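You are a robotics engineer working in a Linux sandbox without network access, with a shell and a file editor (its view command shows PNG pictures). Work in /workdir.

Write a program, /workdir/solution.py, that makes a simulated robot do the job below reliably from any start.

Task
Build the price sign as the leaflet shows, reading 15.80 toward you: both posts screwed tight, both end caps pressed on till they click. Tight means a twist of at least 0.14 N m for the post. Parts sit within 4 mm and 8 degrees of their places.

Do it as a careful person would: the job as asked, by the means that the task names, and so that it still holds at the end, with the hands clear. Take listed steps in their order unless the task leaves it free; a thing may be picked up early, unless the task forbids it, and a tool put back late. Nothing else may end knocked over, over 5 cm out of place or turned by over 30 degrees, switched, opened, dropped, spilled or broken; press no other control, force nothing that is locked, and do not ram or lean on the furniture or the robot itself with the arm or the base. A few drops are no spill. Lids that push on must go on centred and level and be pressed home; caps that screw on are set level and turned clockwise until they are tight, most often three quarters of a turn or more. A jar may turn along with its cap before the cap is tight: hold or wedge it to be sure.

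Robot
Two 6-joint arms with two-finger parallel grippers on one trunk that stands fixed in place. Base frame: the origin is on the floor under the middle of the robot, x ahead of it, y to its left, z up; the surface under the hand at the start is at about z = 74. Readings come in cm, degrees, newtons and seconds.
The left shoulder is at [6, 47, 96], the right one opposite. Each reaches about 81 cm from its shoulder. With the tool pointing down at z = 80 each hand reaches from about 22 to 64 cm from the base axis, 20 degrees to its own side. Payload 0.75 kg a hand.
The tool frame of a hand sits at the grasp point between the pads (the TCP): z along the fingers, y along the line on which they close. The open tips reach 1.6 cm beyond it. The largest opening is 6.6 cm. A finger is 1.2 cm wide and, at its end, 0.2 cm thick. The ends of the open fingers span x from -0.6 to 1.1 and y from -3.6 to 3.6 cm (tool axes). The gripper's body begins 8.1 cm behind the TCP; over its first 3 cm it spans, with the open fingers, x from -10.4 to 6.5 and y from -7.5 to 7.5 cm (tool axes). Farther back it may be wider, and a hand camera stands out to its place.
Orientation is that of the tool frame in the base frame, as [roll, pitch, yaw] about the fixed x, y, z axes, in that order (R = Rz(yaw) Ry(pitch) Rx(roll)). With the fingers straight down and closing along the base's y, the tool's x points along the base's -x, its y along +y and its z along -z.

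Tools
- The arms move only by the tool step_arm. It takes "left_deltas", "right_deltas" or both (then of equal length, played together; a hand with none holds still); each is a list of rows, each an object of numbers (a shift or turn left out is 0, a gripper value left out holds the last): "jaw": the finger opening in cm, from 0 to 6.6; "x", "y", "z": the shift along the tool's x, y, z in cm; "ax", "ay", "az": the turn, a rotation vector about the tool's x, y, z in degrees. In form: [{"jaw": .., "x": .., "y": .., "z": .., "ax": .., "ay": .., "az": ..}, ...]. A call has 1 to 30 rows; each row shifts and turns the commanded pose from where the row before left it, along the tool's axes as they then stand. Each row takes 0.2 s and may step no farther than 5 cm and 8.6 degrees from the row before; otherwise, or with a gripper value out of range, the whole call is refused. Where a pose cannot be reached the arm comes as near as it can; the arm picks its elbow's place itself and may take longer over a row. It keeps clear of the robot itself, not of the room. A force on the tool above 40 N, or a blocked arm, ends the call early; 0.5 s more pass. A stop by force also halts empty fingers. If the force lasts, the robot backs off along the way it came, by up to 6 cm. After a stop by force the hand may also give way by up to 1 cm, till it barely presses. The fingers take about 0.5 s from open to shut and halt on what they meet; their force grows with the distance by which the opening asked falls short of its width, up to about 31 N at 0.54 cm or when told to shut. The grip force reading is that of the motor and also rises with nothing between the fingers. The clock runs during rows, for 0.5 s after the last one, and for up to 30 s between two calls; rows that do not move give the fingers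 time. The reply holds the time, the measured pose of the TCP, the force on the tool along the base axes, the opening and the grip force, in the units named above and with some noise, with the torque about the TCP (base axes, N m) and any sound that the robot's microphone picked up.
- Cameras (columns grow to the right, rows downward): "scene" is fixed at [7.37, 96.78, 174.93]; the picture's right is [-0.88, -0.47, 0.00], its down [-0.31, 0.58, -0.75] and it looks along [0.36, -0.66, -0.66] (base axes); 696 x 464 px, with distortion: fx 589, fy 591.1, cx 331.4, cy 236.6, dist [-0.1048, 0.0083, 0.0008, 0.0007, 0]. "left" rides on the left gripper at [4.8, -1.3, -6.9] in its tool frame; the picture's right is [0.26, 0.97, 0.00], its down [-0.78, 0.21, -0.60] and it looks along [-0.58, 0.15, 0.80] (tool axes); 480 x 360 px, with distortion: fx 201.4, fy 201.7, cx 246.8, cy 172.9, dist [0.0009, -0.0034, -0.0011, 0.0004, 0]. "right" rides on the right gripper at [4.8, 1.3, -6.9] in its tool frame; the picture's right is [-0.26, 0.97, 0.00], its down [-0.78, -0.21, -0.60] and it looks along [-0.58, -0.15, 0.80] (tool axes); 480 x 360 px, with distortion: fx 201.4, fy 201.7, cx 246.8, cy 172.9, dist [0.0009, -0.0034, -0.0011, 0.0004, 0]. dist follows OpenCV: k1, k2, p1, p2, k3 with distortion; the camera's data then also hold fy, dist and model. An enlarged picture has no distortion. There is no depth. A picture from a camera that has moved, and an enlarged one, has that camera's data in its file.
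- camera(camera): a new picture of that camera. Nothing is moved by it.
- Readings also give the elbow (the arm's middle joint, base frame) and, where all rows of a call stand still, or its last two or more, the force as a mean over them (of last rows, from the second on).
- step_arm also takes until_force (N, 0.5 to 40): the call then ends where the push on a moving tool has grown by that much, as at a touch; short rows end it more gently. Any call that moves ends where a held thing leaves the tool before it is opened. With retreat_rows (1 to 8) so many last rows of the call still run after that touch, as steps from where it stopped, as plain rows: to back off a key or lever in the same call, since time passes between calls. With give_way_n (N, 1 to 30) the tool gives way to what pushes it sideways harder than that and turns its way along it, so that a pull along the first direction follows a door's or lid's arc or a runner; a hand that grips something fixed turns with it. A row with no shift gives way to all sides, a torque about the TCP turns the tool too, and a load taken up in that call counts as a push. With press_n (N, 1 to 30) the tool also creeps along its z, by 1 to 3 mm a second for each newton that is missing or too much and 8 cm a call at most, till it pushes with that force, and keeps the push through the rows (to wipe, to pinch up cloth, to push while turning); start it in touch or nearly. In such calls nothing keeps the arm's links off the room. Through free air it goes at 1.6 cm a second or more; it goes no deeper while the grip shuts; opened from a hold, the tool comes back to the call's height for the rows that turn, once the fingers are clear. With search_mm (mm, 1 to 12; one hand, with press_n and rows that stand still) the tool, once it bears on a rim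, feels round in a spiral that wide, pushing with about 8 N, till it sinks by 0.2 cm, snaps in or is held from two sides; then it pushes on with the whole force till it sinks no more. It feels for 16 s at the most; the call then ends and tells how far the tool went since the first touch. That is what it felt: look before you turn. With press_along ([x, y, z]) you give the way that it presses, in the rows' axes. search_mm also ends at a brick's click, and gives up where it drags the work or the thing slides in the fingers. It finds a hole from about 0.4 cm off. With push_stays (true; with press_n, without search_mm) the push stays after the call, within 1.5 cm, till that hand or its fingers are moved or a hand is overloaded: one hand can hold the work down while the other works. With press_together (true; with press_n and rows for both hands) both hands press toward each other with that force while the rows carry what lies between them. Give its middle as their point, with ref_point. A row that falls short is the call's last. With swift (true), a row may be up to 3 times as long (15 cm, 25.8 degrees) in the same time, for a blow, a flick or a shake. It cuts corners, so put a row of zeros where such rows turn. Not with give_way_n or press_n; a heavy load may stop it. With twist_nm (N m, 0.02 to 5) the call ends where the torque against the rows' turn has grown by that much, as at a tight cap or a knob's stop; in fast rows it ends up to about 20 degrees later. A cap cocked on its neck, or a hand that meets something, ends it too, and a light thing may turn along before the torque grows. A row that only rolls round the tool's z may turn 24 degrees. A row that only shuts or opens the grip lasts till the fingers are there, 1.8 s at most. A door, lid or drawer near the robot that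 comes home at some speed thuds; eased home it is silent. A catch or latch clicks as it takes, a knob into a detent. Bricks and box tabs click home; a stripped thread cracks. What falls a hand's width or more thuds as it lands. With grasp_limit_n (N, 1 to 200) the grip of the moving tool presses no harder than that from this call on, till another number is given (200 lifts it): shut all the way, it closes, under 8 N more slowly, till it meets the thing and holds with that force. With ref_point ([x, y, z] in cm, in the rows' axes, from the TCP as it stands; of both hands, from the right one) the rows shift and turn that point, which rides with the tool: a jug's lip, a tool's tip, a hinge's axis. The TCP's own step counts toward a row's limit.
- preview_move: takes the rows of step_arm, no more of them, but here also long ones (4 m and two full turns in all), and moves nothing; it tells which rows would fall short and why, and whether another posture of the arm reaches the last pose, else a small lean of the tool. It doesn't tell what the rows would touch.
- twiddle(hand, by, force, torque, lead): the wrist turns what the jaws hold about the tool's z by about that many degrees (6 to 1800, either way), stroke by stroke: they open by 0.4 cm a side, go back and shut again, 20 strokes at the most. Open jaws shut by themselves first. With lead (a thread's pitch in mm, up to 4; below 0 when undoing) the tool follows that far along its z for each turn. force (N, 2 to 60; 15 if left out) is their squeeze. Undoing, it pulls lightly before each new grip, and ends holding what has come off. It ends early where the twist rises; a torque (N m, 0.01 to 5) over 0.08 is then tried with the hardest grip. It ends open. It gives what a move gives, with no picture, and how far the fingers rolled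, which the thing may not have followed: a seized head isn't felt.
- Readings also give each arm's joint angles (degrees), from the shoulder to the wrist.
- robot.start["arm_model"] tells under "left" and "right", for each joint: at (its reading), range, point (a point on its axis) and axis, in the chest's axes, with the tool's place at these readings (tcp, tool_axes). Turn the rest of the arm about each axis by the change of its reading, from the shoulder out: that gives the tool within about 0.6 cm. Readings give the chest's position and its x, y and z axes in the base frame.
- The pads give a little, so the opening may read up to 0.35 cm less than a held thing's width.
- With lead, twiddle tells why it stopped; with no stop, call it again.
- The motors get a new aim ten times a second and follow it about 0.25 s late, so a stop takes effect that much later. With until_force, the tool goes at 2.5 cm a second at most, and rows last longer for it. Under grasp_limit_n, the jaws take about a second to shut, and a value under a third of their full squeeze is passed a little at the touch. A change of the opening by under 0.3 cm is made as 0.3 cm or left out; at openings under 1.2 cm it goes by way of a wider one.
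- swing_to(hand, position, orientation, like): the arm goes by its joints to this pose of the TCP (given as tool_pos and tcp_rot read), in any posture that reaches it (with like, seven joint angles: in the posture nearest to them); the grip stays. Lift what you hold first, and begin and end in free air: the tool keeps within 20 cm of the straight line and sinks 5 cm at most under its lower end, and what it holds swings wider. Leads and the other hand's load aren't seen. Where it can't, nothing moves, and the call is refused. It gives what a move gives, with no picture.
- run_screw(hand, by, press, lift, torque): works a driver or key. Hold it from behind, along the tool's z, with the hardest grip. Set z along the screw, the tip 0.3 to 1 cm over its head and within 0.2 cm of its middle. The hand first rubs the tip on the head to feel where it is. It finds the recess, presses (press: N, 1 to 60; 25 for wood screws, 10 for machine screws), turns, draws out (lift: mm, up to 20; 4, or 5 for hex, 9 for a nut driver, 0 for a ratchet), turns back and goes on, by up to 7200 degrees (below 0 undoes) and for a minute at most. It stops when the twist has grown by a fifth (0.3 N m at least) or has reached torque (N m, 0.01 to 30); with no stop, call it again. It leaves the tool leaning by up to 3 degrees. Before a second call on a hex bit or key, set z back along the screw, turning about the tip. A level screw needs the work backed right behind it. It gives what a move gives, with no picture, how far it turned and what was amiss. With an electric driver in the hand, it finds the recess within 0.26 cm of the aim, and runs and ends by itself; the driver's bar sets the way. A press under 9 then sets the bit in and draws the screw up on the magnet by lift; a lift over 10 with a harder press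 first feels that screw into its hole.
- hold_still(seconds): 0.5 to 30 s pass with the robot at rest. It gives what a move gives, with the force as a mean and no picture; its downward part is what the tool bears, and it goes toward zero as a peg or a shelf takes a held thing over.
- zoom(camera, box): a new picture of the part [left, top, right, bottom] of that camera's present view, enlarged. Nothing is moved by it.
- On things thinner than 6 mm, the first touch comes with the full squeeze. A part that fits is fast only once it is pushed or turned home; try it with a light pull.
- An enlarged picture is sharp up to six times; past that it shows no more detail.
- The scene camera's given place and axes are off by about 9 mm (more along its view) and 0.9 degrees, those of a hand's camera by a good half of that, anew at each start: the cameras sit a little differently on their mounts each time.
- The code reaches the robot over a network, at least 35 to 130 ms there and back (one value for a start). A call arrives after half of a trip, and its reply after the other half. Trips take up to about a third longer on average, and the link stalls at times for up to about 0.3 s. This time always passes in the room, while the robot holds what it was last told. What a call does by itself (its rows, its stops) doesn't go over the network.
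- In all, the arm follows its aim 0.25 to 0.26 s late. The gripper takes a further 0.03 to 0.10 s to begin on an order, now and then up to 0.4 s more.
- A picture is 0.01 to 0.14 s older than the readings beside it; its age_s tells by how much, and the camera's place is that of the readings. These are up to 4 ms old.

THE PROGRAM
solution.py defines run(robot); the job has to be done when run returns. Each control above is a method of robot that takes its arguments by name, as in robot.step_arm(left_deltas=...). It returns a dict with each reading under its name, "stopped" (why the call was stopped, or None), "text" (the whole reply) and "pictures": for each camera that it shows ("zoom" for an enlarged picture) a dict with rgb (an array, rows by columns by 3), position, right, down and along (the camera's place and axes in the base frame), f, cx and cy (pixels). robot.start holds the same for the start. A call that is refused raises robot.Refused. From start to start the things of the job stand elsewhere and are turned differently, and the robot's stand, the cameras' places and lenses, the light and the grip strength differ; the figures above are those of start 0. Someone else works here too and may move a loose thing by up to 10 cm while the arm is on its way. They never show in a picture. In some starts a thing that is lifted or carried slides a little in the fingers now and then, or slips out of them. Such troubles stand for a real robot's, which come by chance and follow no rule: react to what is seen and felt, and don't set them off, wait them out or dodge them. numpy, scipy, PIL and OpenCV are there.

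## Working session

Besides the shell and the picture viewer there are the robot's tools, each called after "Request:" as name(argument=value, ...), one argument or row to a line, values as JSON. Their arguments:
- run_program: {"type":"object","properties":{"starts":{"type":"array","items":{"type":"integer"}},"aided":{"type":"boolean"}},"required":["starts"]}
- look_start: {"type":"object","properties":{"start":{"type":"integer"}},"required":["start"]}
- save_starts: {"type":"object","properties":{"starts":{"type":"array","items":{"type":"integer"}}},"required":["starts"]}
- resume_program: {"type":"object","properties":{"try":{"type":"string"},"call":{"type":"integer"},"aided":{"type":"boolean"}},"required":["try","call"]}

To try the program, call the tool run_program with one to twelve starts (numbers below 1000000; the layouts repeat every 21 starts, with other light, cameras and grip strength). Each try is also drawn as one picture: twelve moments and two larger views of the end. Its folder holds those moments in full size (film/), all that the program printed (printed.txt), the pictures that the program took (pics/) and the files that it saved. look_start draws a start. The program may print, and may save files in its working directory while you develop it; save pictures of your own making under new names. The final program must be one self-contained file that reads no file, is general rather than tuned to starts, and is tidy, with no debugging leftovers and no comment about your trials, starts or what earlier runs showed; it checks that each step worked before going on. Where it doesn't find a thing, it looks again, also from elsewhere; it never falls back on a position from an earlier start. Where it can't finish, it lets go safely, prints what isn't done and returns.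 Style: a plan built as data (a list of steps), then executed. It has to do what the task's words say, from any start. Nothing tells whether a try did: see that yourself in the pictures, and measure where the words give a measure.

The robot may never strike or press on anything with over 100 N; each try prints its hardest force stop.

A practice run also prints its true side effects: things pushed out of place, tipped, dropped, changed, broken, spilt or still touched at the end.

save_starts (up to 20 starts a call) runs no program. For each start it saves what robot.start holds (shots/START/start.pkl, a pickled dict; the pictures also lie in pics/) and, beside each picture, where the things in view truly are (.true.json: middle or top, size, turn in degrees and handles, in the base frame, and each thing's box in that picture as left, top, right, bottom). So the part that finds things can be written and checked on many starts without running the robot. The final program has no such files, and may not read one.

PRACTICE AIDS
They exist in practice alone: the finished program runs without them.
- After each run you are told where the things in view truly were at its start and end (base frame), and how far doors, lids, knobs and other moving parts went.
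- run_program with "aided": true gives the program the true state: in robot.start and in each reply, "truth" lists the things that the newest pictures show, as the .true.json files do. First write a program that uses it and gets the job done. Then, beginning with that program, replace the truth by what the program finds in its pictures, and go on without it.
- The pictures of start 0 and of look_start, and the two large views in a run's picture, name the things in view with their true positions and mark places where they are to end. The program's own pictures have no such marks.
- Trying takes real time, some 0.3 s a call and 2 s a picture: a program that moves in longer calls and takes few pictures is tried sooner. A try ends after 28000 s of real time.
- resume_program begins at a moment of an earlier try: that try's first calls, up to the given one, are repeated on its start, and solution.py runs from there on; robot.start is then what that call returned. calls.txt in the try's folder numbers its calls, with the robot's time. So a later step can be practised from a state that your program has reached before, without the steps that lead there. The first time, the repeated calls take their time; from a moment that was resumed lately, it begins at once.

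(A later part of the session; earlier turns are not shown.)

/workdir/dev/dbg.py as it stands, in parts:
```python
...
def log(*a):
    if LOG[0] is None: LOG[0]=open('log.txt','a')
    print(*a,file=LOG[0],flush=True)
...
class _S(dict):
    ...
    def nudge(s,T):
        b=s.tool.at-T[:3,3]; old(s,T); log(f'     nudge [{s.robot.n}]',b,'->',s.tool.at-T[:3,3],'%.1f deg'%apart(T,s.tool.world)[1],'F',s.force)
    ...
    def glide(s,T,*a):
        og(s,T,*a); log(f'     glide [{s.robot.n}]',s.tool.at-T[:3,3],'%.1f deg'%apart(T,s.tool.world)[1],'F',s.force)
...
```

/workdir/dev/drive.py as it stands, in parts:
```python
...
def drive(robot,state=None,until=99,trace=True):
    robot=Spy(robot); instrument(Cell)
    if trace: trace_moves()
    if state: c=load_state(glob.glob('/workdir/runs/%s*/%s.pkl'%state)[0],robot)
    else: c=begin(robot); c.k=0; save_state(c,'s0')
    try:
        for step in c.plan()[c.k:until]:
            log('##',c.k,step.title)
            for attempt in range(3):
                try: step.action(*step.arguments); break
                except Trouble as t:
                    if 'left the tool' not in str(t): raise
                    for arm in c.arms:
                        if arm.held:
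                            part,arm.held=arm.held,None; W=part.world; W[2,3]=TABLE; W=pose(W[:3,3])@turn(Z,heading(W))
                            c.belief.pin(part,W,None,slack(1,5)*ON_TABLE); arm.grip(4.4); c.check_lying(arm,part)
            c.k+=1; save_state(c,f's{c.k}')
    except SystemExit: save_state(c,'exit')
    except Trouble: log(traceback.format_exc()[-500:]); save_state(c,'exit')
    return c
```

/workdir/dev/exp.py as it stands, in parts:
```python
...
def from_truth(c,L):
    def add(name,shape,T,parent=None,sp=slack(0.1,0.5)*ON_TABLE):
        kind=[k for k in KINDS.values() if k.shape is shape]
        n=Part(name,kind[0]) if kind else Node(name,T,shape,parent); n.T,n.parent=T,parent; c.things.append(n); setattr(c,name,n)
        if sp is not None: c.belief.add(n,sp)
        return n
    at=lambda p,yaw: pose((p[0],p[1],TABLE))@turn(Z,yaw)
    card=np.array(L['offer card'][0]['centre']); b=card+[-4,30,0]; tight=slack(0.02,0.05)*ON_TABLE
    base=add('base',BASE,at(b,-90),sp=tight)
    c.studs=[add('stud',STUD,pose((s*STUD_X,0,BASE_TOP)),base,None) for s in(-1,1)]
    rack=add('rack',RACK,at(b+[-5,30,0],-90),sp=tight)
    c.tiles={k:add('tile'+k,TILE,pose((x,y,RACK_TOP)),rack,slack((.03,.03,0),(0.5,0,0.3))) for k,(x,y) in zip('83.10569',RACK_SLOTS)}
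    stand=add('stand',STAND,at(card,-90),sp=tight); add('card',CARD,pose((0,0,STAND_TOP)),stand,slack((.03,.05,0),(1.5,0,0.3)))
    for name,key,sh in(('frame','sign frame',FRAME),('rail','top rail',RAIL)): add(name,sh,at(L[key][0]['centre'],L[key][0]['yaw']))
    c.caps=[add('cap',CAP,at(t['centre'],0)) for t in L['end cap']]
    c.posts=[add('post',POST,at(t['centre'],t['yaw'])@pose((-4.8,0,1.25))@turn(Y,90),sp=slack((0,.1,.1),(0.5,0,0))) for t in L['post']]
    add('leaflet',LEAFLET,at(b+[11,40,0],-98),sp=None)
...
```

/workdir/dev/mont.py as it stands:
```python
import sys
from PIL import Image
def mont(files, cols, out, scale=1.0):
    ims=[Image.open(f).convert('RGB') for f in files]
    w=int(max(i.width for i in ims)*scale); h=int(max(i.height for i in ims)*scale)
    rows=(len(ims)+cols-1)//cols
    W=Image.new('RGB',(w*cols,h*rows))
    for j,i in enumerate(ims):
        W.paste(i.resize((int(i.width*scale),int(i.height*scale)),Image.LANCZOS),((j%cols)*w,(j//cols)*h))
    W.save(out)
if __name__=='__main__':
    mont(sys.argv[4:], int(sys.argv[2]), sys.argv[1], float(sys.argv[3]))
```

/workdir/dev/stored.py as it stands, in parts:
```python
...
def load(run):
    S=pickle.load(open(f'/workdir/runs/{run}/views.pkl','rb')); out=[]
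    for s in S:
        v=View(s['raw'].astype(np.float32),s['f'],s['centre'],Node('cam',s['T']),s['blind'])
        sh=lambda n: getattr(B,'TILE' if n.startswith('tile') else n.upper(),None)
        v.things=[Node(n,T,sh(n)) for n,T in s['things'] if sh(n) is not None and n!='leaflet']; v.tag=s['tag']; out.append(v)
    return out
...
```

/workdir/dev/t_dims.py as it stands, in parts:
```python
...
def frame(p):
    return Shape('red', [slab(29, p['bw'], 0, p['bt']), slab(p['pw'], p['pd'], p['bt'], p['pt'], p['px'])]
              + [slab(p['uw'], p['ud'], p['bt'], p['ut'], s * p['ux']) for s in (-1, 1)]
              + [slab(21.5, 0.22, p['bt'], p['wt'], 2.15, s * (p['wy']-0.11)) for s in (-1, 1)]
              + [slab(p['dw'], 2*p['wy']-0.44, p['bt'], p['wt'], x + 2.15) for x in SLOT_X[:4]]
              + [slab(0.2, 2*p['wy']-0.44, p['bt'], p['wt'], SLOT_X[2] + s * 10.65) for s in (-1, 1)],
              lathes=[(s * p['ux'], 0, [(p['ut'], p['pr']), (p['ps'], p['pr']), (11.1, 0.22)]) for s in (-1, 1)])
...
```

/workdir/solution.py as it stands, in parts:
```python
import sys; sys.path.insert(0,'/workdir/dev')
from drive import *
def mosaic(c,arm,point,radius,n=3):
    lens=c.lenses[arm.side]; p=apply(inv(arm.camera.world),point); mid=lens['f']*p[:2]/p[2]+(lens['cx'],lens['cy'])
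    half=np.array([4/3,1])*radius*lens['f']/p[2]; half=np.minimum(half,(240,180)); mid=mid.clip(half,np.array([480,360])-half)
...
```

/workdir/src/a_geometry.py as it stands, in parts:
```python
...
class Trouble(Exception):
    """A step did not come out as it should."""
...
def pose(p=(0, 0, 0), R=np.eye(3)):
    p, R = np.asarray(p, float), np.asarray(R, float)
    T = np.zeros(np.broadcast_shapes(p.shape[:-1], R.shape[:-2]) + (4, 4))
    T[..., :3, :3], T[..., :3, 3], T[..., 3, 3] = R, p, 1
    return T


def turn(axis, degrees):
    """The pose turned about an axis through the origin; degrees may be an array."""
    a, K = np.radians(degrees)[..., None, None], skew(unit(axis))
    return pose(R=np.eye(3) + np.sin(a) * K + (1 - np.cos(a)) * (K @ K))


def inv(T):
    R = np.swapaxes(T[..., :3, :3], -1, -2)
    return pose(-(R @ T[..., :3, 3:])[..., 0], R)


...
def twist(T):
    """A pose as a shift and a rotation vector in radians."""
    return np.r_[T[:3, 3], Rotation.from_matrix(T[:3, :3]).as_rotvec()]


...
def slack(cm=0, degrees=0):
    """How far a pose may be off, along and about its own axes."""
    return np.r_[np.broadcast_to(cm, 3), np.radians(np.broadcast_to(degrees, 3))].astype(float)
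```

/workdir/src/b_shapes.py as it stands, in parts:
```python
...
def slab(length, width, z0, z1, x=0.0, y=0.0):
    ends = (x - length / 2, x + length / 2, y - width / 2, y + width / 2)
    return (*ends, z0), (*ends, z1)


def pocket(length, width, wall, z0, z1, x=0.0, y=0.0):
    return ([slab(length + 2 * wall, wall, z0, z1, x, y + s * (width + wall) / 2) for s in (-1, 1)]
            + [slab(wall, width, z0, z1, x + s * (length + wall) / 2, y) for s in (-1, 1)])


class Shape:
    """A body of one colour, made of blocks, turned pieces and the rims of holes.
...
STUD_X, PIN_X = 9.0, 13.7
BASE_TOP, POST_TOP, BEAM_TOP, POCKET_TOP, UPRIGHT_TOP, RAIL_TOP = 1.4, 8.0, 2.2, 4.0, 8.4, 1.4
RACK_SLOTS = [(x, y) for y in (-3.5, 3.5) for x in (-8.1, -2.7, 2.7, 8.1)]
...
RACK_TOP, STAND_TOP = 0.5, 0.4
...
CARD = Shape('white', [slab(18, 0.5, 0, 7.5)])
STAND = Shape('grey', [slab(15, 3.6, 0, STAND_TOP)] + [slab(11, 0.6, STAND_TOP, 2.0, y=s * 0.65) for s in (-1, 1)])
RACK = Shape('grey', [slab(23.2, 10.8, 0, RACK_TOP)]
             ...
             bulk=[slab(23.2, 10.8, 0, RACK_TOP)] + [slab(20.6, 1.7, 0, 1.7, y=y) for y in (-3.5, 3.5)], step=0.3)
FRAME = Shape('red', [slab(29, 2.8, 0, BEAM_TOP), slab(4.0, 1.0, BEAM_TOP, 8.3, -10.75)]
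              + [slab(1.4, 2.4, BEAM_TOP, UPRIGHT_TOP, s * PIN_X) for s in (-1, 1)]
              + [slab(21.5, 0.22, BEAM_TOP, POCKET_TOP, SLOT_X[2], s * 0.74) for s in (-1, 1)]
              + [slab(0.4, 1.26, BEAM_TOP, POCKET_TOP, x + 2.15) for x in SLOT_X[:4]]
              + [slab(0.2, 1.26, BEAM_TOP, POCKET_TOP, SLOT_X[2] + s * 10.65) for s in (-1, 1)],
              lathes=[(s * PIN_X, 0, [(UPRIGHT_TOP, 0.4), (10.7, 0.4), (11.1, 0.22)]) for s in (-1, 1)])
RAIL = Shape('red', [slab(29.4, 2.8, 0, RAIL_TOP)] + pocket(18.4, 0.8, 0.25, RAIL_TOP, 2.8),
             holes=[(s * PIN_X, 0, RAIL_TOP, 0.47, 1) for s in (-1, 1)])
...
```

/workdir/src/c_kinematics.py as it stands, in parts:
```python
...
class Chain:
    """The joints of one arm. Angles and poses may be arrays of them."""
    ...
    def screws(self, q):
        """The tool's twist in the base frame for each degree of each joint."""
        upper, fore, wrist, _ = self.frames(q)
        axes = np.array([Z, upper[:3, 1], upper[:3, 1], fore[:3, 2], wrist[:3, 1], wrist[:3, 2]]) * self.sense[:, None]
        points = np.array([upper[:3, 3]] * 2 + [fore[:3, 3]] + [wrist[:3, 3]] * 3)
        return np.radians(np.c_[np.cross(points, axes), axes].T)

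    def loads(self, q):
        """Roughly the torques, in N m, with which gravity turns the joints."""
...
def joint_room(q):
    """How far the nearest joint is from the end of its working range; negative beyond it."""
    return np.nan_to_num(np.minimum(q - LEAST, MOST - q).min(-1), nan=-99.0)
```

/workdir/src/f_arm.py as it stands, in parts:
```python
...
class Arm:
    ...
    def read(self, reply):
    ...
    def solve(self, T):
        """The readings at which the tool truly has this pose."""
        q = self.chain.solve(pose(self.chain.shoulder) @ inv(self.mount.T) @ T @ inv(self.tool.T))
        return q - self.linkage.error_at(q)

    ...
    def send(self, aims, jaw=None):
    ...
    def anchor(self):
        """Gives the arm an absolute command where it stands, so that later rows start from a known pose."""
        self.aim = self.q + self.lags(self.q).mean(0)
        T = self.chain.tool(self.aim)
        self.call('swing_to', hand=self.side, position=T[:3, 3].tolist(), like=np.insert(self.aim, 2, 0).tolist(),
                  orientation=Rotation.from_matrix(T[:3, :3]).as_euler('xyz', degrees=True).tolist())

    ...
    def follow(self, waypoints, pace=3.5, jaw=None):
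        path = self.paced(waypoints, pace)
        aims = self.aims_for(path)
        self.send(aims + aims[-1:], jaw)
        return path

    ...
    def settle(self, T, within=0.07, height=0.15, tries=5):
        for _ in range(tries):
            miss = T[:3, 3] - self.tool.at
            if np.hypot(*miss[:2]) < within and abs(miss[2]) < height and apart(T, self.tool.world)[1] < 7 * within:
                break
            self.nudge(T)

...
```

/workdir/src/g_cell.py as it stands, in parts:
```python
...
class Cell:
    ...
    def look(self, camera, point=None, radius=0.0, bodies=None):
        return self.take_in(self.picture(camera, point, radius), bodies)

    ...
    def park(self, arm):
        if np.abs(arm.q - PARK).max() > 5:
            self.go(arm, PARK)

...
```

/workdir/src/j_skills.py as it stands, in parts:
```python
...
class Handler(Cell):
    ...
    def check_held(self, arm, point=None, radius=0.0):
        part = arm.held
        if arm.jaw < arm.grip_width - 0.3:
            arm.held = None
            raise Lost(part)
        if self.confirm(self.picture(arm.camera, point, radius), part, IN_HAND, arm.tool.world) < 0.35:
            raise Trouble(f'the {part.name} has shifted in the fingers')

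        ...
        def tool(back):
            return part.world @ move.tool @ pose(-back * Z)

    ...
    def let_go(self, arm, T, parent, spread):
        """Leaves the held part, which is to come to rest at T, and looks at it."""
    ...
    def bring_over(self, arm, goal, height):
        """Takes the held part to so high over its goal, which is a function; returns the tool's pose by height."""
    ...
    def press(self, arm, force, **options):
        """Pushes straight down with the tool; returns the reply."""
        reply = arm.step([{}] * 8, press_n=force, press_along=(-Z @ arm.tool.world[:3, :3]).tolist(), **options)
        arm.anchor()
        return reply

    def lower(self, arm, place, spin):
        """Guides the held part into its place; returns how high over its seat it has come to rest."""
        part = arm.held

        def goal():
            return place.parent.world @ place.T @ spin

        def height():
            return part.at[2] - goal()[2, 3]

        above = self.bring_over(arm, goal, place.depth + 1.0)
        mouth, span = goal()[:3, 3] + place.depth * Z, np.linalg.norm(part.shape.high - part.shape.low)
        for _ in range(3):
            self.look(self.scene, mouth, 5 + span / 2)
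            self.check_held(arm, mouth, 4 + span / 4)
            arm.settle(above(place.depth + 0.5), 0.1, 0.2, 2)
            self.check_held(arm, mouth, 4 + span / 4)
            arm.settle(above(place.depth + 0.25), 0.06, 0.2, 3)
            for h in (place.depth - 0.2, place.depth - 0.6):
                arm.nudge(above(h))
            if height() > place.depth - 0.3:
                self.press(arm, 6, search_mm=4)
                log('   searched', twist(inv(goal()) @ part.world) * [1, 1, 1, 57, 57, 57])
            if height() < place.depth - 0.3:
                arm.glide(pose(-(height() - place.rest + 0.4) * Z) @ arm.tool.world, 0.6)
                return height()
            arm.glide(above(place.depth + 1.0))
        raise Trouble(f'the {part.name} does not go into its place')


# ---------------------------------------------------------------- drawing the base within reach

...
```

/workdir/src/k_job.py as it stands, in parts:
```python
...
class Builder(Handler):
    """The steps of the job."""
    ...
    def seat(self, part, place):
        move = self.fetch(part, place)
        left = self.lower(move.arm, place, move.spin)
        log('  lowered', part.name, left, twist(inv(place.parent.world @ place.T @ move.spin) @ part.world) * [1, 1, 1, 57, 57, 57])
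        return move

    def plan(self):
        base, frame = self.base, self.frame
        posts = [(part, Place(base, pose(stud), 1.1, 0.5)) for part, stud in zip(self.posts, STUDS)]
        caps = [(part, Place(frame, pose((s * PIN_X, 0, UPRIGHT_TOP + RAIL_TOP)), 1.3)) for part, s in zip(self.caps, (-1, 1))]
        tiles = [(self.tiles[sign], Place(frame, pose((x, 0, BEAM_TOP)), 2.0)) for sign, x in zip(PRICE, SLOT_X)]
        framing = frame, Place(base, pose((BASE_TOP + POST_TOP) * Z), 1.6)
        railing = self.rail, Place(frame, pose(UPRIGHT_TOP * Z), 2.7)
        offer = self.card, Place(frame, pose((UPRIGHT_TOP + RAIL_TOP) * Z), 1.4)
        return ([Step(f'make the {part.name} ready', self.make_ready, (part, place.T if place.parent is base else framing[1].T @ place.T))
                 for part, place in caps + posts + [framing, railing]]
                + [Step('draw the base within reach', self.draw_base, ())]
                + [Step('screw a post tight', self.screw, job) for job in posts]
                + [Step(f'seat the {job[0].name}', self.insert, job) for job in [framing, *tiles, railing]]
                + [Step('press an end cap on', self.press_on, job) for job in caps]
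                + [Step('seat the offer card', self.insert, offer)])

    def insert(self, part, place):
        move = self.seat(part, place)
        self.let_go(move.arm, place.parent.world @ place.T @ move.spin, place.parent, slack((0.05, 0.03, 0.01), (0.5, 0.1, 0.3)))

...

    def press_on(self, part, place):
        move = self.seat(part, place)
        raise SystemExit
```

View /tmp/m.png

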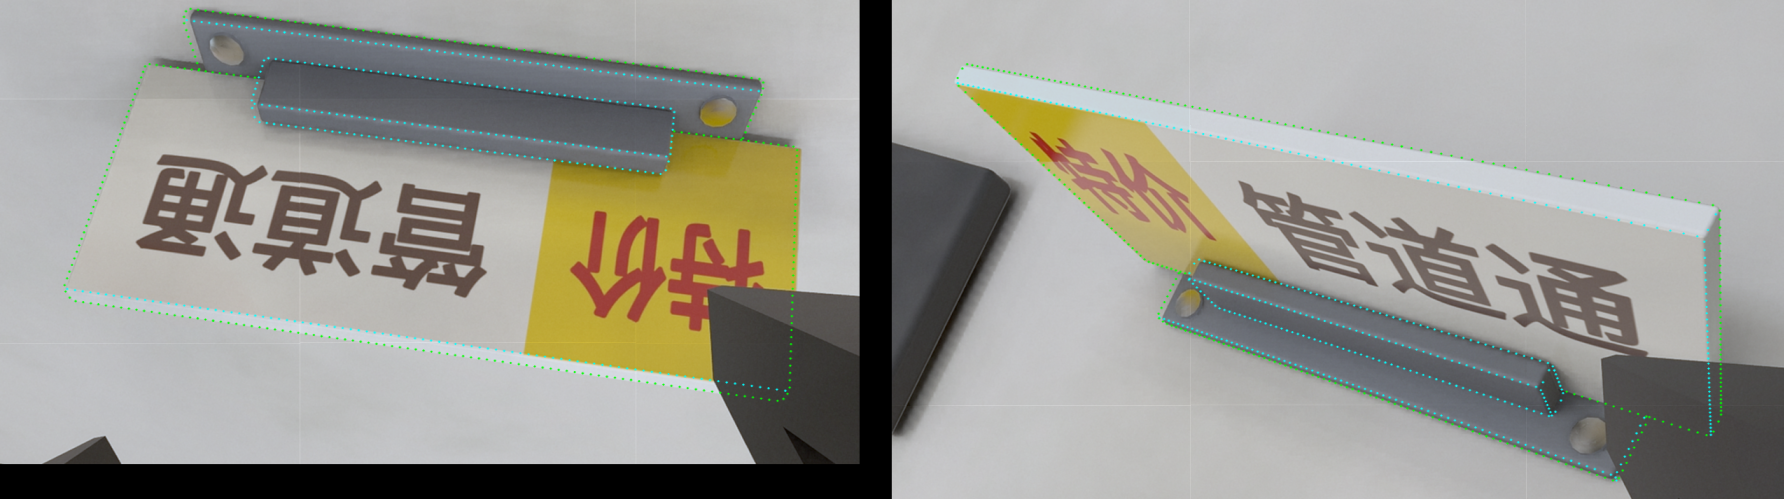

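```bash
cd /workdir; python3 - <<'EOF'
def sub(f,a,b,n=1):
    s=open(f).read(); assert a in s,(f,a); open(f,'w').write(s.replace(a,b,n))
f='src/b_shapes.py'
sub(f,"1.4, 8.0, 2.2, 4.0, 8.4, 1.4","1.4, 8.0, 2.2, 3.6, 8.5, 1.4")
sub(f,"slab(4.0, 1.0, BEAM_TOP, 8.3, -10.75)","slab(4.0, 1.0, BEAM_TOP, 8.35, -10.8)")
sub(f,"slab(1.4, 2.4, BEAM_TOP","slab(1.3, 2.4, BEAM_TOP")
sub(f,"slab(0.4, 1.26,","slab(0.55, 1.26,")
sub(f,"pocket(18.4, 0.8, 0.25, RAIL_TOP, 2.8)","pocket(18.25, 0.7, 0.25, RAIL_TOP, 2.8)")
sub(f,"STAND = Shape(","FLASH = Shape('yellow', [slab(6, 0.04, 0, 7.5, -6, -0.26)])\nSTAND = Shape(")
sub('dev/exp.py',"add('card',CARD,pose((0,0,STAND_TOP)),stand,slack((.03,.05,0),(1.5,0,0.3)))","add('card',CARD,pose((0,0,STAND_TOP)),stand,slack((.03,.05,0),(1.5,0,0.3))); add('flash',FLASH,pose(),c.card,None)")
s=open('src/j_skills.py').read()
a=s.index("    def lower(self, arm, place, spin):"); b=s.index("# ---------------------------------------------------------------- drawing the base")
s=s[:a]+'''    def sink(self, arm, drop):
        """Lowers the tool by so many cm, or until it is held up."""
        start = arm.tool.world
        for step in np.linspace(0, drop, int(drop / 0.55) + 2)[1:]:
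            arm.nudge(pose(-step * Z) @ start, 1.0)
            if start[2, 3] - arm.tool.at[2] < step - 0.55:
                break

    def lower(self, arm, place, spin):
        """Guides the held part into its place, feeling for it if it catches."""
        part = arm.held

        def goal():
            return place.parent.world @ place.T @ spin

        def height():
            return part.at[2] - goal()[2, 3] - place.rest

        def seated():
            self.check_held(arm)
            log('   at', twist(inv(goal()) @ part.world) * [1, 1, 1, 57, 57, 57], arm.force)
            return height() < 0.25

        above = self.bring_over(arm, goal, place.depth + 1.0)
        mouth, span = goal()[:3, 3] + place.depth * Z, np.linalg.norm(part.shape.high - part.shape.low)
        for _ in range(4):
            self.look(self.scene, mouth, 5 + span / 2)
            self.check_held(arm, mouth, 4 + span / 4)
            arm.settle(above(place.depth + 0.6), 0.1, 0.25, 2)
            self.check_held(arm, mouth, 4 + span / 4)
            arm.settle(pose(DEV.pop() if DEV else (0, 0, 0)) @ above(place.depth + 0.3), 0.06, 0.25, 3)
            self.sink(arm, height() + 0.3)
            if seated():
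                return
            self.press(arm, 7, search_mm=3)
            if seated():
                return
            arm.glide(pose((place.depth + 1.0 - height() - place.rest) * Z) @ arm.tool.world)
        raise Trouble(f'the {part.name} does not go into its place')


DEV = []
'''+s[b:]
open('src/j_skills.py','w').write(s)
f='src/k_job.py'
sub(f,"""        left = self.lower(move.arm, place, move.spin)
        log('  lowered', part.name, left, twist(inv(place.parent.world @ place.T @ move.spin) @ part.world) * [1, 1, 1, 57, 57, 57])
""","""        if part.name in ('tile5', 'tile8'): DEV.append((0.25, 0, 0) if part.name == 'tile5' else (0, 0.3, 0))
        self.lower(move.arm, place, move.spin)
""")
sub(f,"UPRIGHT_TOP + RAIL_TOP)), 1.3))","UPRIGHT_TOP + RAIL_TOP)), 1.2, 0.4))")
sub(f,"BEAM_TOP)), 2.0))","BEAM_TOP)), 1.4))")
sub(f,"pose(UPRIGHT_TOP * Z), 2.7)","pose(UPRIGHT_TOP * Z), 2.6)")
s=open(f).read()
a=s.index("    def press_on(")
s=s[:a]+'''    def press_on(self, part, place):
        move = self.seat(part, place)
        arm, goal = move.arm, lambda: place.parent.world @ place.T @ move.spin
        for force in (8, 14, 20, 26):
            reply = self.press(arm, force)
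            self.check_held(arm)
            log('   pressed', force, twist(inv(goal()) @ part.world) * [1, 1, 1, 57, 57, 57], twist(self.frame.T) * [1, 1, 1, 57, 57, 57], list(reply))
            if 'click' in reply['text']:
                break
        self.let_go(arm, goal(), place.parent, slack((0.03, 0.03, 0.2), (0.5, 0.5, 5)))
        log('   cap', part.T[:3, 3])
'''
open(f,'w').write(s)
sub('dev/drive.py',"    except SystemExit:","""        for a in c.arms: c.park(a)
        robot.camera(camera='scene')
        for t in robot.truth: log(t['name'],t['centre'],t['yaw'],t['tilt'],t['foot_top_z'])
    except SystemExit:""")
open('solution.py','w').write('''import sys; sys.path.insert(0,'/workdir/dev')
from drive import *
def run(robot): drive(robot)
''')
EOF
```

```text
(no output)
```

Request:
run_program(
  starts=[5,6],
  aided=true,
)

```text
start 5: the program crashed; ended at 39 s after 17 calls; force stops 1, the hardest at 43 N; side effects: none; picture: runs/028_start5/film.png
truly, at the start (base frame, cm): sign frame middle [53.8, -30.6, 79.5], turned -78.0 degrees; figure one tile middle [51.5, 26.9, 77.6], turned -90.0 degrees; figure five tile middle [58.5, 37.7, 77.6], turned -90.0 degrees; point tile middle [51.5, 32.3, 77.6], turned -90.0 degrees; figure eight tile middle [51.5, 43.1, 77.6], turned -90.0 degrees; figure zero tile middle [58.5, 43.1, 77.6], turned -90.0 degrees; top rail middle [30.6, -10.2, 75.4], turned 79.0 degrees; offer card middle [64.0, -25.0, 78.1], turned -90.0 degrees; post middle [45.1, 16.7, 75.2], turned 160.0 degrees; post middle [43.0, 4.8, 75.2], turned -19.0 degrees; end cap middle [51.2, 11.2, 75.1], turned 6.0 degrees; end cap middle [49.2, -5.2, 75.1], turned -111.0 degrees; figure nine tile middle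 [58.5, 26.9, 77.6], turned -90.0 degrees; figure three tile middle [51.5, 37.7, 77.6], turned -90.0 degrees; figure six tile middle [58.5, 32.3, 77.6], turned -90.0 degrees; sign base middle [60.0, 5.0, 75.2], turned -90.0 degrees
truly, at the end (base frame, cm): sign frame middle [53.8, -30.6, 79.5], turned -78.0 degrees; figure one tile middle [51.5, 26.9, 77.6], turned -90.0 degrees; figure five tile middle [58.5, 37.7, 77.6], turned -90.0 degrees; point tile middle [51.5, 32.3, 77.6], turned -90.0 degrees; figure eight tile middle [51.5, 43.1, 77.6], turned -90.0 degrees; figure zero tile middle [58.5, 43.1, 77.6], turned -90.0 degrees; top rail middle [30.6, -10.2, 75.4], turned 79.0 degrees; offer card middle [64.0, -25.0, 78.1], turned -90.0 degrees; post middle [45.9, 18.6, 75.3], turned 70.0 degrees; post middle [43.0, 4.8, 75.2], turned -19.0 degrees; end cap middle [51.2, 11.2, 75.1], turned 6.0 degrees; end cap middle [49.2, -5.2, 75.1], turned -111.0 degrees; figure nine tile middle [58.5, 26.9, 77.6], turned -90.0 degrees; figure three tile middle [51.5, 37.7, 77.6], turned -90.0 degrees; figure six tile middle [58.5, 32.3, 77.6], turned -90.0 degrees; sign base middle [60.0, 5.0, 75.2], turned -90.0 degrees
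Traceback (most recent call last):
  File "solution.py", line 3, in run
    def run(robot): drive(robot)
                    ~~~~~^^^^^^^
  File "/workdir/dev/drive.py", line 17, in drive
    else: c=begin(robot); c.k=0; save_state(c,'s0')
            ~~~~~^^^^^^^
  File "/workdir/dev/drive.py", line 10, in begin
    for arm in c.arms: c.calibrate(arm,[c.base,c.rack,c.frame,c.rail]); log('qerr',arm.linkage.errors,'cam',arm.camera.T[:3,3])
                       ~~~~~~~~~~~^^^^^^^^^^^^^^^^^^^^^^^^^^^^^^^^^^^^
  File "/workdir/src/j_skills.py", line 30, in calibrate
    self.go(arm, taken[-1], OPEN)
    ~~~~~~~^^^^^^^^^^^^^^^^^^^^^^
  File "/workdir/src/g_cell.py", line 164, in go
    arm.follow(waypoints, 3.5 if arm.held is None else 2.5, jaw)
    ~~~~~~~~~~^^^^^^^^^^^^^^^^^^^^^^^^^^^^^^^^^^^^^^^^^^^^^^^^^^
  File "/workdir/src/f_arm.py", line 128, in follow
    self.send(aims + aims[-1:], jaw)
    ~~~~~~~~~^^^^^^^^^^^^^^^^^^^^^^^
  File "/workdir/src/f_arm.py", line 93, in send
    raise Trouble(f'the {self.side} arm was stopped: {stopped}')
a_geometry.Trouble: the left arm was stopped: stopped in row 11 (left hand): the force on the tool passed its limit at 43 N (the readings are from after the stop); the commanded pose is now the measured one

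start 6: the program ran to its end; ended at 591 s after 360 calls; force stops 11, the hardest at 40 N; side effects: none; picture: runs/028_start6/film.png
truly, at the start (base frame, cm): sign frame middle [36.2, -11.3, 79.5], turned -63.0 degrees; figure one tile middle [56.5, 31.9, 77.6], turned -90.0 degrees; figure five tile middle [63.5, 42.7, 77.6], turned -90.0 degrees; point tile middle [56.5, 37.3, 77.6], turned -90.0 degrees; figure eight tile middle [56.5, 48.1, 77.6], turned -90.0 degrees; figure zero tile middle [63.5, 48.1, 77.6], turned -90.0 degrees; top rail middle [54.5, -20.3, 75.4], turned -73.0 degrees; offer card middle [69.0, -20.0, 78.1], turned -90.0 degrees; post middle [41.7, 24.6, 75.2], turned -158.0 degrees; post middle [53.9, 6.7, 75.2], turned 122.0 degrees; end cap middle [49.6, 21.3, 75.1], turned -98.0 degrees; end cap middle [42.2, 9.3, 75.1], turned -180.0 degrees
truly, at the end (base frame, cm): sign frame middle [46.6, -37.1, 79.5], turned -74.0 degrees; figure one tile middle [56.5, 31.9, 77.6], turned -90.0 degrees; figure five tile middle [63.5, 42.7, 77.6], turned -90.0 degrees; point tile middle [56.5, 37.3, 77.6], turned -90.0 degrees; figure eight tile middle [56.5, 48.1, 77.6], turned -90.0 degrees; figure zero tile middle [63.5, 48.1, 77.6], turned -90.0 degrees; top rail middle [58.2, -36.2, 75.4], turned 115.0 degrees; offer card middle [69.0, -20.0, 78.1], turned -90.0 degrees; post middle [43.2, 31.4, 78.8], turned -140.0 degrees; post middle [27.4, -20.7, 78.8], turned 127.0 degrees; end cap middle [37.9, 40.4, 75.1], turned 63.0 degrees; end cap middle [34.3, -43.6, 75.1], turned -117.0 degrees; sign base middle [37.1, 3.5, 75.2], turned -71.0 degrees; figure nine tile middle [63.5, 31.9, 77.6], turned -90.0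 degrees; figure three tile middle [56.5, 42.7, 77.6], turned -90.0 degrees; figure six tile middle [63.5, 37.3, 77.6], turned -90.0 degrees
```

```bash
cd /workdir; cut -c1-220 runs/028_start5/log.txt; tail -6 runs/028_start5/calls.txt; echo; awk '/## 6/,0' runs/028_start6/log.txt | grep -v "glide\|  v0\|  v1\|nudge" | cut -c1-150 | head -70
```

```text
  v001 [5] scene f551 0.6s base:0.67 tile.:0.72 tile5:0.69 tile6:0.72 tile9:0.73 stand:0.70 card:0.53 flash:0.32 frame:0.60 cap:0.60 post:0.70 (21)
  v002 [11] left f197 0.2s post:0.45 (13)
  v003 [14] left f197 0.3s base:0.61 stud:0.67 tile8:0.53 tile6:0.71 tile9:0.70 (14)
  [16 step_arm] {} stopped in row 11 (left hand): the force on the tool passed its limit at 43 N (the reading | ['time_s: 38.2', 'stops so far: 1, the hardest at 43 N']
12 25.4 s step_arm
13 28.6 s step_arm
14 28.6 s zoom
15 35.5 s step_arm
16 38.2 s step_arm
17 38.9 s swing_to

## 6 draw the base within reach
   drag [0.04 1.14 0.17] [-1.29 -1.12 -0.49] [31.9 -4.6 -8.5] 0.81
   drag [0.84 1.68 0.28] [-1.88 -2.3  -0.76] [18.3  6.9 -6.3] 0.78
   drag [0.69 1.02 0.4 ] [-2.36 -3.   -0.9 ] [14.9 13.9 -1.1] 0.81
   drag [0.54 0.03 0.5 ] [-2.74 -3.   -0.9 ] [21.4 10.5  1. ] 0.75
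  [187 step_arm] {} stopped in row 9 (left hand): the held thing left the tool; the commanded pose is now the  | ['time_s: 369.7']
  pull left -9.0 [-16.95  -4.36   0.  ] pred err [ 0.04  1.46  0.   -0.   -0.   -6.55] [58.81  8.21 74.  ] -59.085895735573004
   drag [-0.12  0.4  -0.  ] [-1.18 -0.59 -0.37] [29.4 -9.5 -9.7] 0.72
   drag [ 0.28  0.37 -0.02] [-1.38 -0.85 -0.43] [ 22.9  -4.9 -10.4] 0.72
   drag [ 0.15  0.03 -0.01] [-1.48 -0.86 -0.49] [27.1 -7.4 -8.9] 0.72
   drag [ 0.26 -0.03 -0.02] [-1.66 -0.84 -0.54] [23.4 -5.3 -9. ] 0.72
   drag [ 0.31  0.04 -0.04] [-1.88 -0.87 -0.58] [24.7 -4.5 -7.7] 0.72
   drag [ 0.08 -0.11 -0.05] [-1.93 -0.79 -0.62] [23.5 -5.9 -9.8] 0.72
  pull left -9.0 [-17.    -4.13   0.  ] pred err [ 0.17 -0.28  0.   -0.   -0.   -1.38] [45.73  8.05 74.  ] -21.735782483091533
  [216 step_arm] {} stopped in row 8 (left hand): the force on the tool passed its limit at 40 N (the readings | ['time_s: 422.2', 'stops so far: 1, t
  pull left 9.0 [-14.56  -9.7    0.  ] pred err [ 0.11 -0.    0.    0.   -0.    0.04] [45.73  7.92 74.  ] -21.663277805486192
   drag [1.05 1.04 0.03] [-1.82 -1.44 -0.39] [ 29.5 -10.3 -11.1] 0.72
   drag [-0.15 -0.14  0.01] [-1.71 -1.34 -0.46] [ 19.6 -10.7 -13. ] 0.72
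   drag [-0.09 -0.27 -0.  ] [-1.65 -1.16 -0.53] [16.2 -5.6 -9.2] 0.72
   drag [0.17 0.02 0.02] [-1.78 -1.17 -0.62] [19.1 -9.6 -5.8] 0.72
   drag [2.33 1.46 0.01] [-3.   -2.19 -0.7 ] [16.3 10.2  8.8] 0.72
  [233 step_arm] {} stopped in row 26 (left hand): the force on the tool passed its limit at 40 N (the reading | ['time_s: 455.3', 'stops so far: 2, t
  pull left 9.0 [-14.61  -9.63   0.  ] pred err [ 0.39 -0.53  0.   -0.    0.    4.44] [38.13  4.39 74.  ] -50.99260388316426
   drag [-1.34 -0.83 -0.13] [ 2.1   1.16 -0.28] [-30.7   4.9  15. ] 0.72
  [246 step_arm] {} stopped in row 18 (left hand): the force on the tool passed its limit at 40 N (the reading | ['time_s: 472.6', 'stops so far: 3, t
  pull left -9.0 [3.74 1.86 0.  ] pred err [-0.06  0.23  0.   -0.   -0.    1.78] [39.91  4.92 74.  ] -57.307564225869285
   drag [0.88 0.61 0.01] [-1.78 -1.   -0.38] [ 23.7 -12.   -7.3] 0.72
   drag [-0.3  -0.07  0.02] [-1.57 -0.96 -0.46] [10.5 -1.9 -6. ] 0.72
   drag [1.93 1.02 0.02] [-2.92 -1.67 -0.54] [-1.4 33.1 11. ] 0.72
  pull left 9.0 [-6.77 -3.34  0.  ] pred err [ 0.14 -0.13  0.    0.   -0.    1.28] [37.13  3.48 74.  ] -71.4117928592661
  [271 step_arm] {} stopped in row 6 (left hand): the force on the tool passed its limit at 40 N (the readings | ['time_s: 508.1', 'stops so far: 4, t
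  pull left -9.0 [ 3.74 -0.01  0.  ] pred err [-0.07 -0.06  0.    0.    0.    0.09] [37.01  3.54 74.  ] -71.0480666320319
  [283 step_arm] {} stopped in row 7 (left hand): the force on the tool passed its limit at 40 N (the readings | ['time_s: 519.4', 'stops so far: 5, t
  pull left -9.0 [ 3.92 -0.05  0.  ] pred err [ 0.02 -0.03  0.    0.    0.   -0.05] [37.02  3.5  74.  ] -71.05436736532126
  [295 step_arm] {} stopped in row 7 (left hand): the force on the tool passed its limit at 40 N (the readings | ['time_s: 530.4', 'stops so far: 6, t
  pull left -9.0 [ 3.9  -0.02  0.  ] pred err [-0.02 -0.03  0.   -0.    0.   -0.3 ] [36.97  3.51 74.  ] -71.11100395146914
  [307 step_arm] {} stopped in row 7 (left hand): the force on the tool passed its limit at 40 N (the readings | ['time_s: 541.6', 'stops so far: 7, t
  pull left -9.0 [ 3.94 -0.02  0.  ] pred err [-0.   -0.04  0.   -0.    0.   -0.12] [36.97  3.51 74.  ] -71.09979221900424
  [319 step_arm] {} stopped in row 7 (left hand): the force on the tool passed its limit at 40 N (the readings | ['time_s: 552.9', 'stops so far: 8, t
  pull left -9.0 [ 3.94 -0.02  0.  ] pred err [-0.01 -0.04  0.   -0.    0.   -0.31] [36.98  3.52 74.  ] -71.11583670663357
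  [331 step_arm] {} stopped in row 7 (left hand): the force on the tool passed its limit at 40 N (the readings | ['time_s: 564.1', 'stops so far: 9, t
  pull left -9.0 [ 3.93 -0.04  0.  ] pred err [-0.03 -0.04  0.   -0.    0.   -0.2 ] [36.98  3.53 74.  ] -71.09700826053869
  [343 step_arm] {} stopped in row 7 (left hand): the force on the tool passed its limit at 40 N (the readings | ['time_s: 575.4', 'stops so far: 10, 
  pull left -9.0 [ 3.93 -0.05  0.  ] pred err [-0.02 -0.01  0.   -0.    0.   -0.13] [37.   3.5 74. ] -71.01614529579226
  [355 step_arm] {} stopped in row 7 (left hand): the force on the tool passed its limit at 40 N (the readings | ['time_s: 586.8', 'stops so far: 11, 
  pull left -9.0 [ 3.93 -0.01  0.  ] pred err [-0.03 -0.02  0.    0.    0.   -0.04] [37.    3.52 74.  ] -70.98711153497943
Traceback (most recent call last):
  File "/workdir/dev/drive.py", line 22, in drive
    try: step.action(*step.arguments); break
         ~~~~~~~~~~~^^^^^^^^^^^^^^^^^
  File "/workdir/src/k_job.py", line 77, in draw_base
    raise Trouble('the base could not be drawn within reach')
a_geometry.Trouble: the base could not be drawn within reach

== saved exit at call 360
```

```bash
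cd /workdir; rm -f /tmp/m.png; ls runs/028_start5/film runs/028_start5/v; python3 dev/mont.py /tmp/m.png 3 0.6 $(ls runs/028_start5/film/*.png | tail -6)
```

```text
runs/028_start5/film:
00_0s.png
01_0s.png
02_6s.png
03_6s.png
04_15s.png
05_15s.png
06_25s.png
07_25s.png
08_35s.png
09_35s.png
10_39s.png
11_39s.png

runs/028_start5/v:
001.jpg
002.jpg
003.jpg
```

View /tmp/m.png

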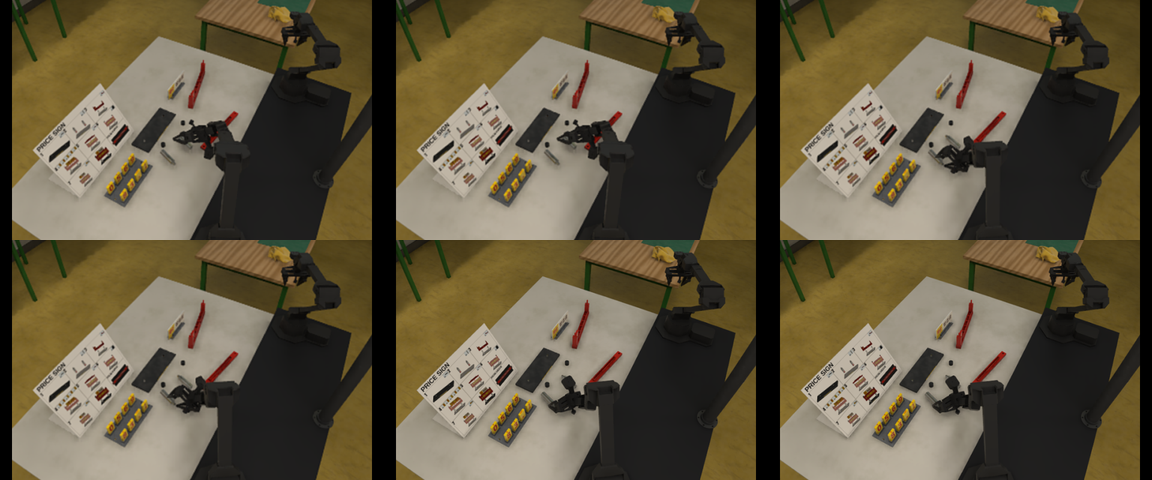

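```bash
cd /workdir; awk '/\[233 step/,/\[295 step/' runs/028_start6/log.txt | grep -v "  v0\|  v1" | cut -c1-120 | head -48; rm -f /tmp/m.png; ls runs/028_start6/film | tail -4; python3 dev/mont.py /tmp/m.png 2 1 $(ls runs/028_start6/film/*.png | tail -4)
```

```text
  [233 step_arm] {} stopped in row 26 (left hand): the force on the tool passed its limit at 40 N (the reading | ['time_
     glide [237] [-0.07  0.03 -0.25] 0.1 deg F [ 12.8 -16.4  -8. ]
  pull left 9.0 [-14.61  -9.63   0.  ] pred err [ 0.39 -0.53  0.   -0.    0.    4.44] [38.13  4.39 74.  ] -50.9926038831
     glide [241] [ 0.03 -0.09  0.08] 0.3 deg F [-5.4  7.9  4.3]
     glide [243] [-0.04  0.11  0.07] 0.1 deg F [-8.1  9.7  5.1]
     glide [245] [-2.51 -1.41  0.17] 2.6 deg F [-30.7   4.9  15. ]
   drag [-1.34 -0.83 -0.13] [ 2.1   1.16 -0.28] [-30.7   4.9  15. ] 0.72
  [246 step_arm] {} stopped in row 18 (left hand): the force on the tool passed its limit at 40 N (the reading | ['time_
     glide [250] [-0.1  -0.04 -0.15] 0.5 deg F [  9.9 -11.7  -7.7]
  pull left -9.0 [3.74 1.86 0.  ] pred err [-0.06  0.23  0.   -0.   -0.    1.78] [39.91  4.92 74.  ] -57.307564225869285
     glide [254] [-0.02  0.04 -0.14] 0.3 deg F [-13.1  15.6   4.6]
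     glide [256] [-0.08  0.07 -0.07] 0.4 deg F [-10.   11.3   5.6]
     glide [258] [2.05 1.19 0.31] 1.9 deg F [ 23.7 -12.   -7.3]
   drag [0.88 0.61 0.01] [-1.78 -1.   -0.38] [ 23.7 -12.   -7.3] 0.72
     glide [259] [1.48 0.94 0.39] 1.7 deg F [10.5 -1.9 -6. ]
   drag [-0.3  -0.07  0.02] [-1.57 -0.96 -0.46] [10.5 -1.9 -6. ] 0.72
     glide [260] [3.5  1.98 0.48] 3.2 deg F [-1.4 33.1 11. ]
   drag [1.93 1.02 0.02] [-2.92 -1.67 -0.54] [-1.4 33.1 11. ] 0.72
     glide [263] [-0.05  0.05 -0.23] 0.1 deg F [ 10.7 -16.8  -8.3]
  pull left 9.0 [-6.77 -3.34  0.  ] pred err [ 0.14 -0.13  0.    0.   -0.    1.28] [37.13  3.48 74.  ] -71.4117928592661
     glide [267] [0.06 0.1  0.12] 0.3 deg F [-7.4  8.3  4.8]
     glide [269] [0.   0.09 0.04] 0.3 deg F [-9.   9.3  4.8]
  [271 step_arm] {} stopped in row 6 (left hand): the force on the tool passed its limit at 40 N (the readings | ['time_
     glide [275] [-0.02  0.05 -0.12] 0.5 deg F [ 8.7 -9.9 -7.4]
  pull left -9.0 [ 3.74 -0.01  0.  ] pred err [-0.07 -0.06  0.    0.    0.    0.09] [37.01  3.54 74.  ] -71.048066632031
     glide [279] [-0.05  0.05  0.08] 0.2 deg F [-7.5 10.1  4.4]
     glide [281] [-0.   -0.02  0.06] 0.2 deg F [-8.8  9.8  5.5]
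  [283 step_arm] {} stopped in row 7 (left hand): the force on the tool passed its limit at 40 N (the readings | ['time_
     glide [287] [-0.    0.02 -0.16] 0.2 deg F [ 9.2 -9.4 -7.6]
  pull left -9.0 [ 3.92 -0.05  0.  ] pred err [ 0.02 -0.03  0.    0.    0.   -0.05] [37.02  3.5  74.  ] -71.054367365321
     glide [291] [-0.02  0.05  0.03] 0.2 deg F [-9.1  8.3  5.2]
     glide [293] [-0.03  0.01  0.08] 0.3 deg F [-8.7 10.3  5. ]
  [295 step_arm] {} stopped in row 7 (left hand): the force on the tool passed its limit at 40 N (the readings | ['time_
08_332s.png
09_392s.png
10_490s.png
11_591s.png
```

View /tmp/m.png

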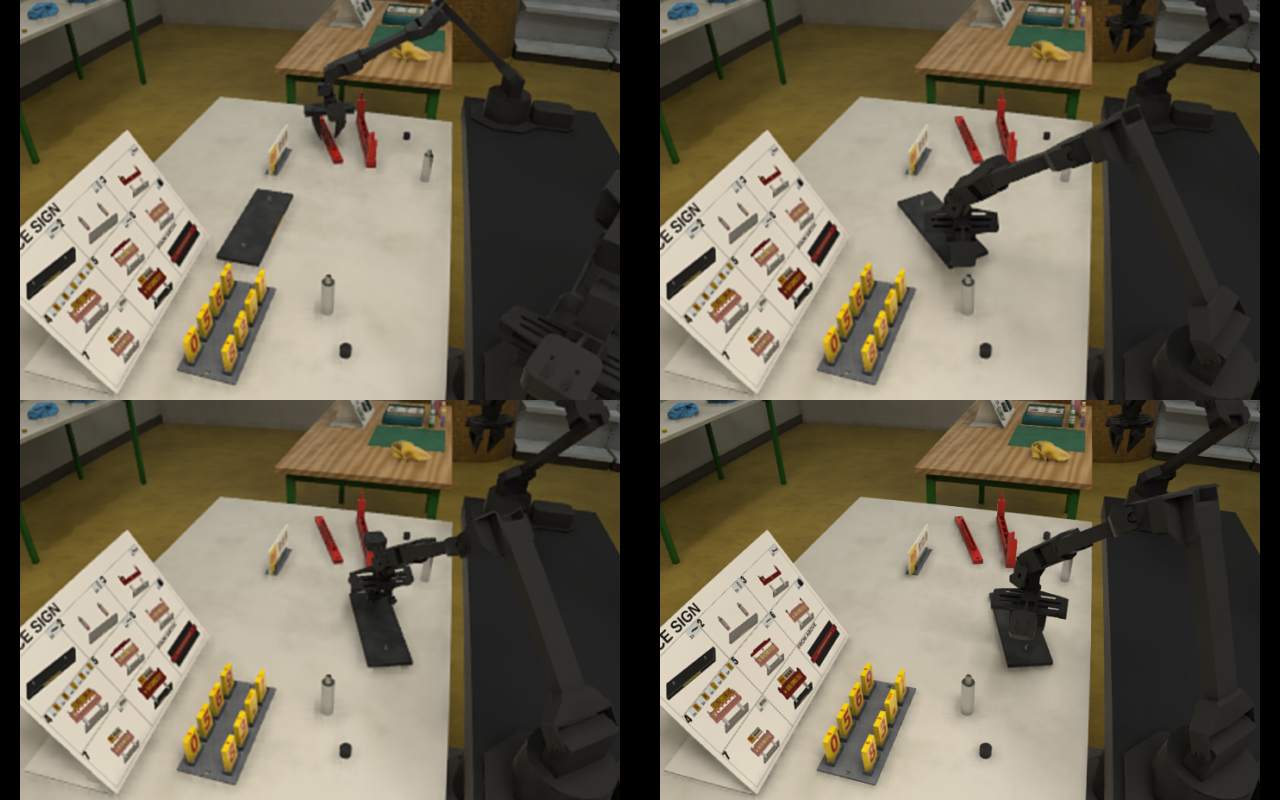

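```bash
cd /workdir; cat > solution.py <<'EOF'
import sys; sys.path.insert(0,'/workdir/dev')
from drive import *
def run(robot):
    robot=Spy(robot); c=Builder(robot); arm=c.left; arm.anchor(); c.right.anchor(); c.park(c.right); R=np.random.default_rng(1); D=[]
    for k in range(9):
        while True:
            T=pose(R.uniform((30,0,100),(50,30,110)))@turn(Z,R.uniform(0,360))@turn(X,R.uniform(0,35))@DOWN; q=arm.solve(T)
            if joint_room(q)>12: break
        arm.follow([q])
        for j in range(5):
            arm.send([arm.aim+R.normal(size=6)*(0.5,2,1,0.6,0.6,0.6)]*3)
            D.append((arm.aim,arm.q,arm.force,robot.last['left_torque']))
    pickle.dump(D,open('D.pkl','wb'))
EOF
```

```text
(no output)
```

Request:
run_program(
  starts=[6],
  aided=true,
)

```text
start 6: the program ran to its end; ended at 84 s after 57 calls; force stops 0; side effects: none; picture: runs/029_start6/film.png
truly, at the start (base frame, cm): sign frame middle [36.2, -11.3, 79.5], turned -63.0 degrees; figure one tile middle [56.5, 31.9, 77.6], turned -90.0 degrees; figure five tile middle [63.5, 42.7, 77.6], turned -90.0 degrees; point tile middle [56.5, 37.3, 77.6], turned -90.0 degrees; figure eight tile middle [56.5, 48.1, 77.6], turned -90.0 degrees; figure zero tile middle [63.5, 48.1, 77.6], turned -90.0 degrees; top rail middle [54.5, -20.3, 75.4], turned -73.0 degrees; offer card middle [69.0, -20.0, 78.1], turned -90.0 degrees; post middle [41.7, 24.6, 75.2], turned -158.0 degrees; post middle [53.9, 6.7, 75.2], turned 122.0 degrees; end cap middle [49.6, 21.3, 75.1], turned -98.0 degrees; end cap middle [42.2, 9.3, 75.1], turned -180.0 degrees
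truly, at the end (base frame, cm): sign frame middle [36.2, -11.3, 79.5], turned -63.0 degrees; figure one tile middle [56.5, 31.9, 77.6], turned -90.0 degrees; figure five tile middle [63.5, 42.7, 77.6], turned -90.0 degrees; point tile middle [56.5, 37.3, 77.6], turned -90.0 degrees; figure eight tile middle [56.5, 48.1, 77.6], turned -90.0 degrees; figure zero tile middle [63.5, 48.1, 77.6], turned -90.0 degrees; top rail middle [54.5, -20.3, 75.4], turned -73.0 degrees; offer card middle [69.0, -20.0, 78.1], turned -90.0 degrees; post middle [41.7, 24.6, 75.2], turned -158.0 degrees; post middle [53.9, 6.7, 75.2], turned 122.0 degrees; end cap middle [49.6, 21.3, 75.1], turned -98.0 degrees; end cap middle [42.2, 9.3, 75.1], turned -180.0 degrees; sign base middle [65.0, 10.0, 75.2], turned -90.0 degrees
```

```bash
cd /workdir; python3 - <<'EOF'
import sys,glob; sys.path.insert(0,'dev')
from drive import *
D=pickle.load(open(sorted(glob.glob('runs/*/D.pkl'))[-1],'rb')); ch=Chain('left'); TAU=[];LAG=[];L=[]
for aim,q,F,T in D:
    J=ch.screws(q)*57.296; p=ch.tool(q)[:3,3]; J[:3]+=np.cross(J[3:].T,p).T; J[:3]/=100
    TAU.append(J.T@np.r_[F,T]); LAG.append(aim-q); L.append(ch.loads(q))
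TAU,LAG,L=map(np.array,(TAU,LAG,L))
for j in range(6):
    A=np.c_[LAG[:,j],L[:,j],np.ones(len(L))]; x=np.linalg.lstsq(A,TAU[:,j],rcond=None)[0]
    print(j+1,x,'resid',(A@x-TAU[:,j]).std().round(3),'tau sd',TAU[:,j].std().round(2),'lag sd',LAG[:,j].std().round(2))
EOF
```

```text
1 [-2.58  0.    0.02] resid 0.722 tau sd 0.81 lag sd 0.14
2 [-0.8   0.18 -1.44] resid 1.587 tau sd 1.79 lag sd 0.96
3 [-5.54 -0.18 -1.28] resid 2.121 tau sd 3.34 lag sd 0.47
4 [-0.33  0.    0.09] resid 0.29 tau sd 0.3 lag sd 0.19
5 [ 0.38  4.1  -0.69] resid 2.201 tau sd 2.24 lag sd 0.23
6 [-0.08  0.   -0.  ] resid 0.04 tau sd 0.04 lag sd 0.19
```

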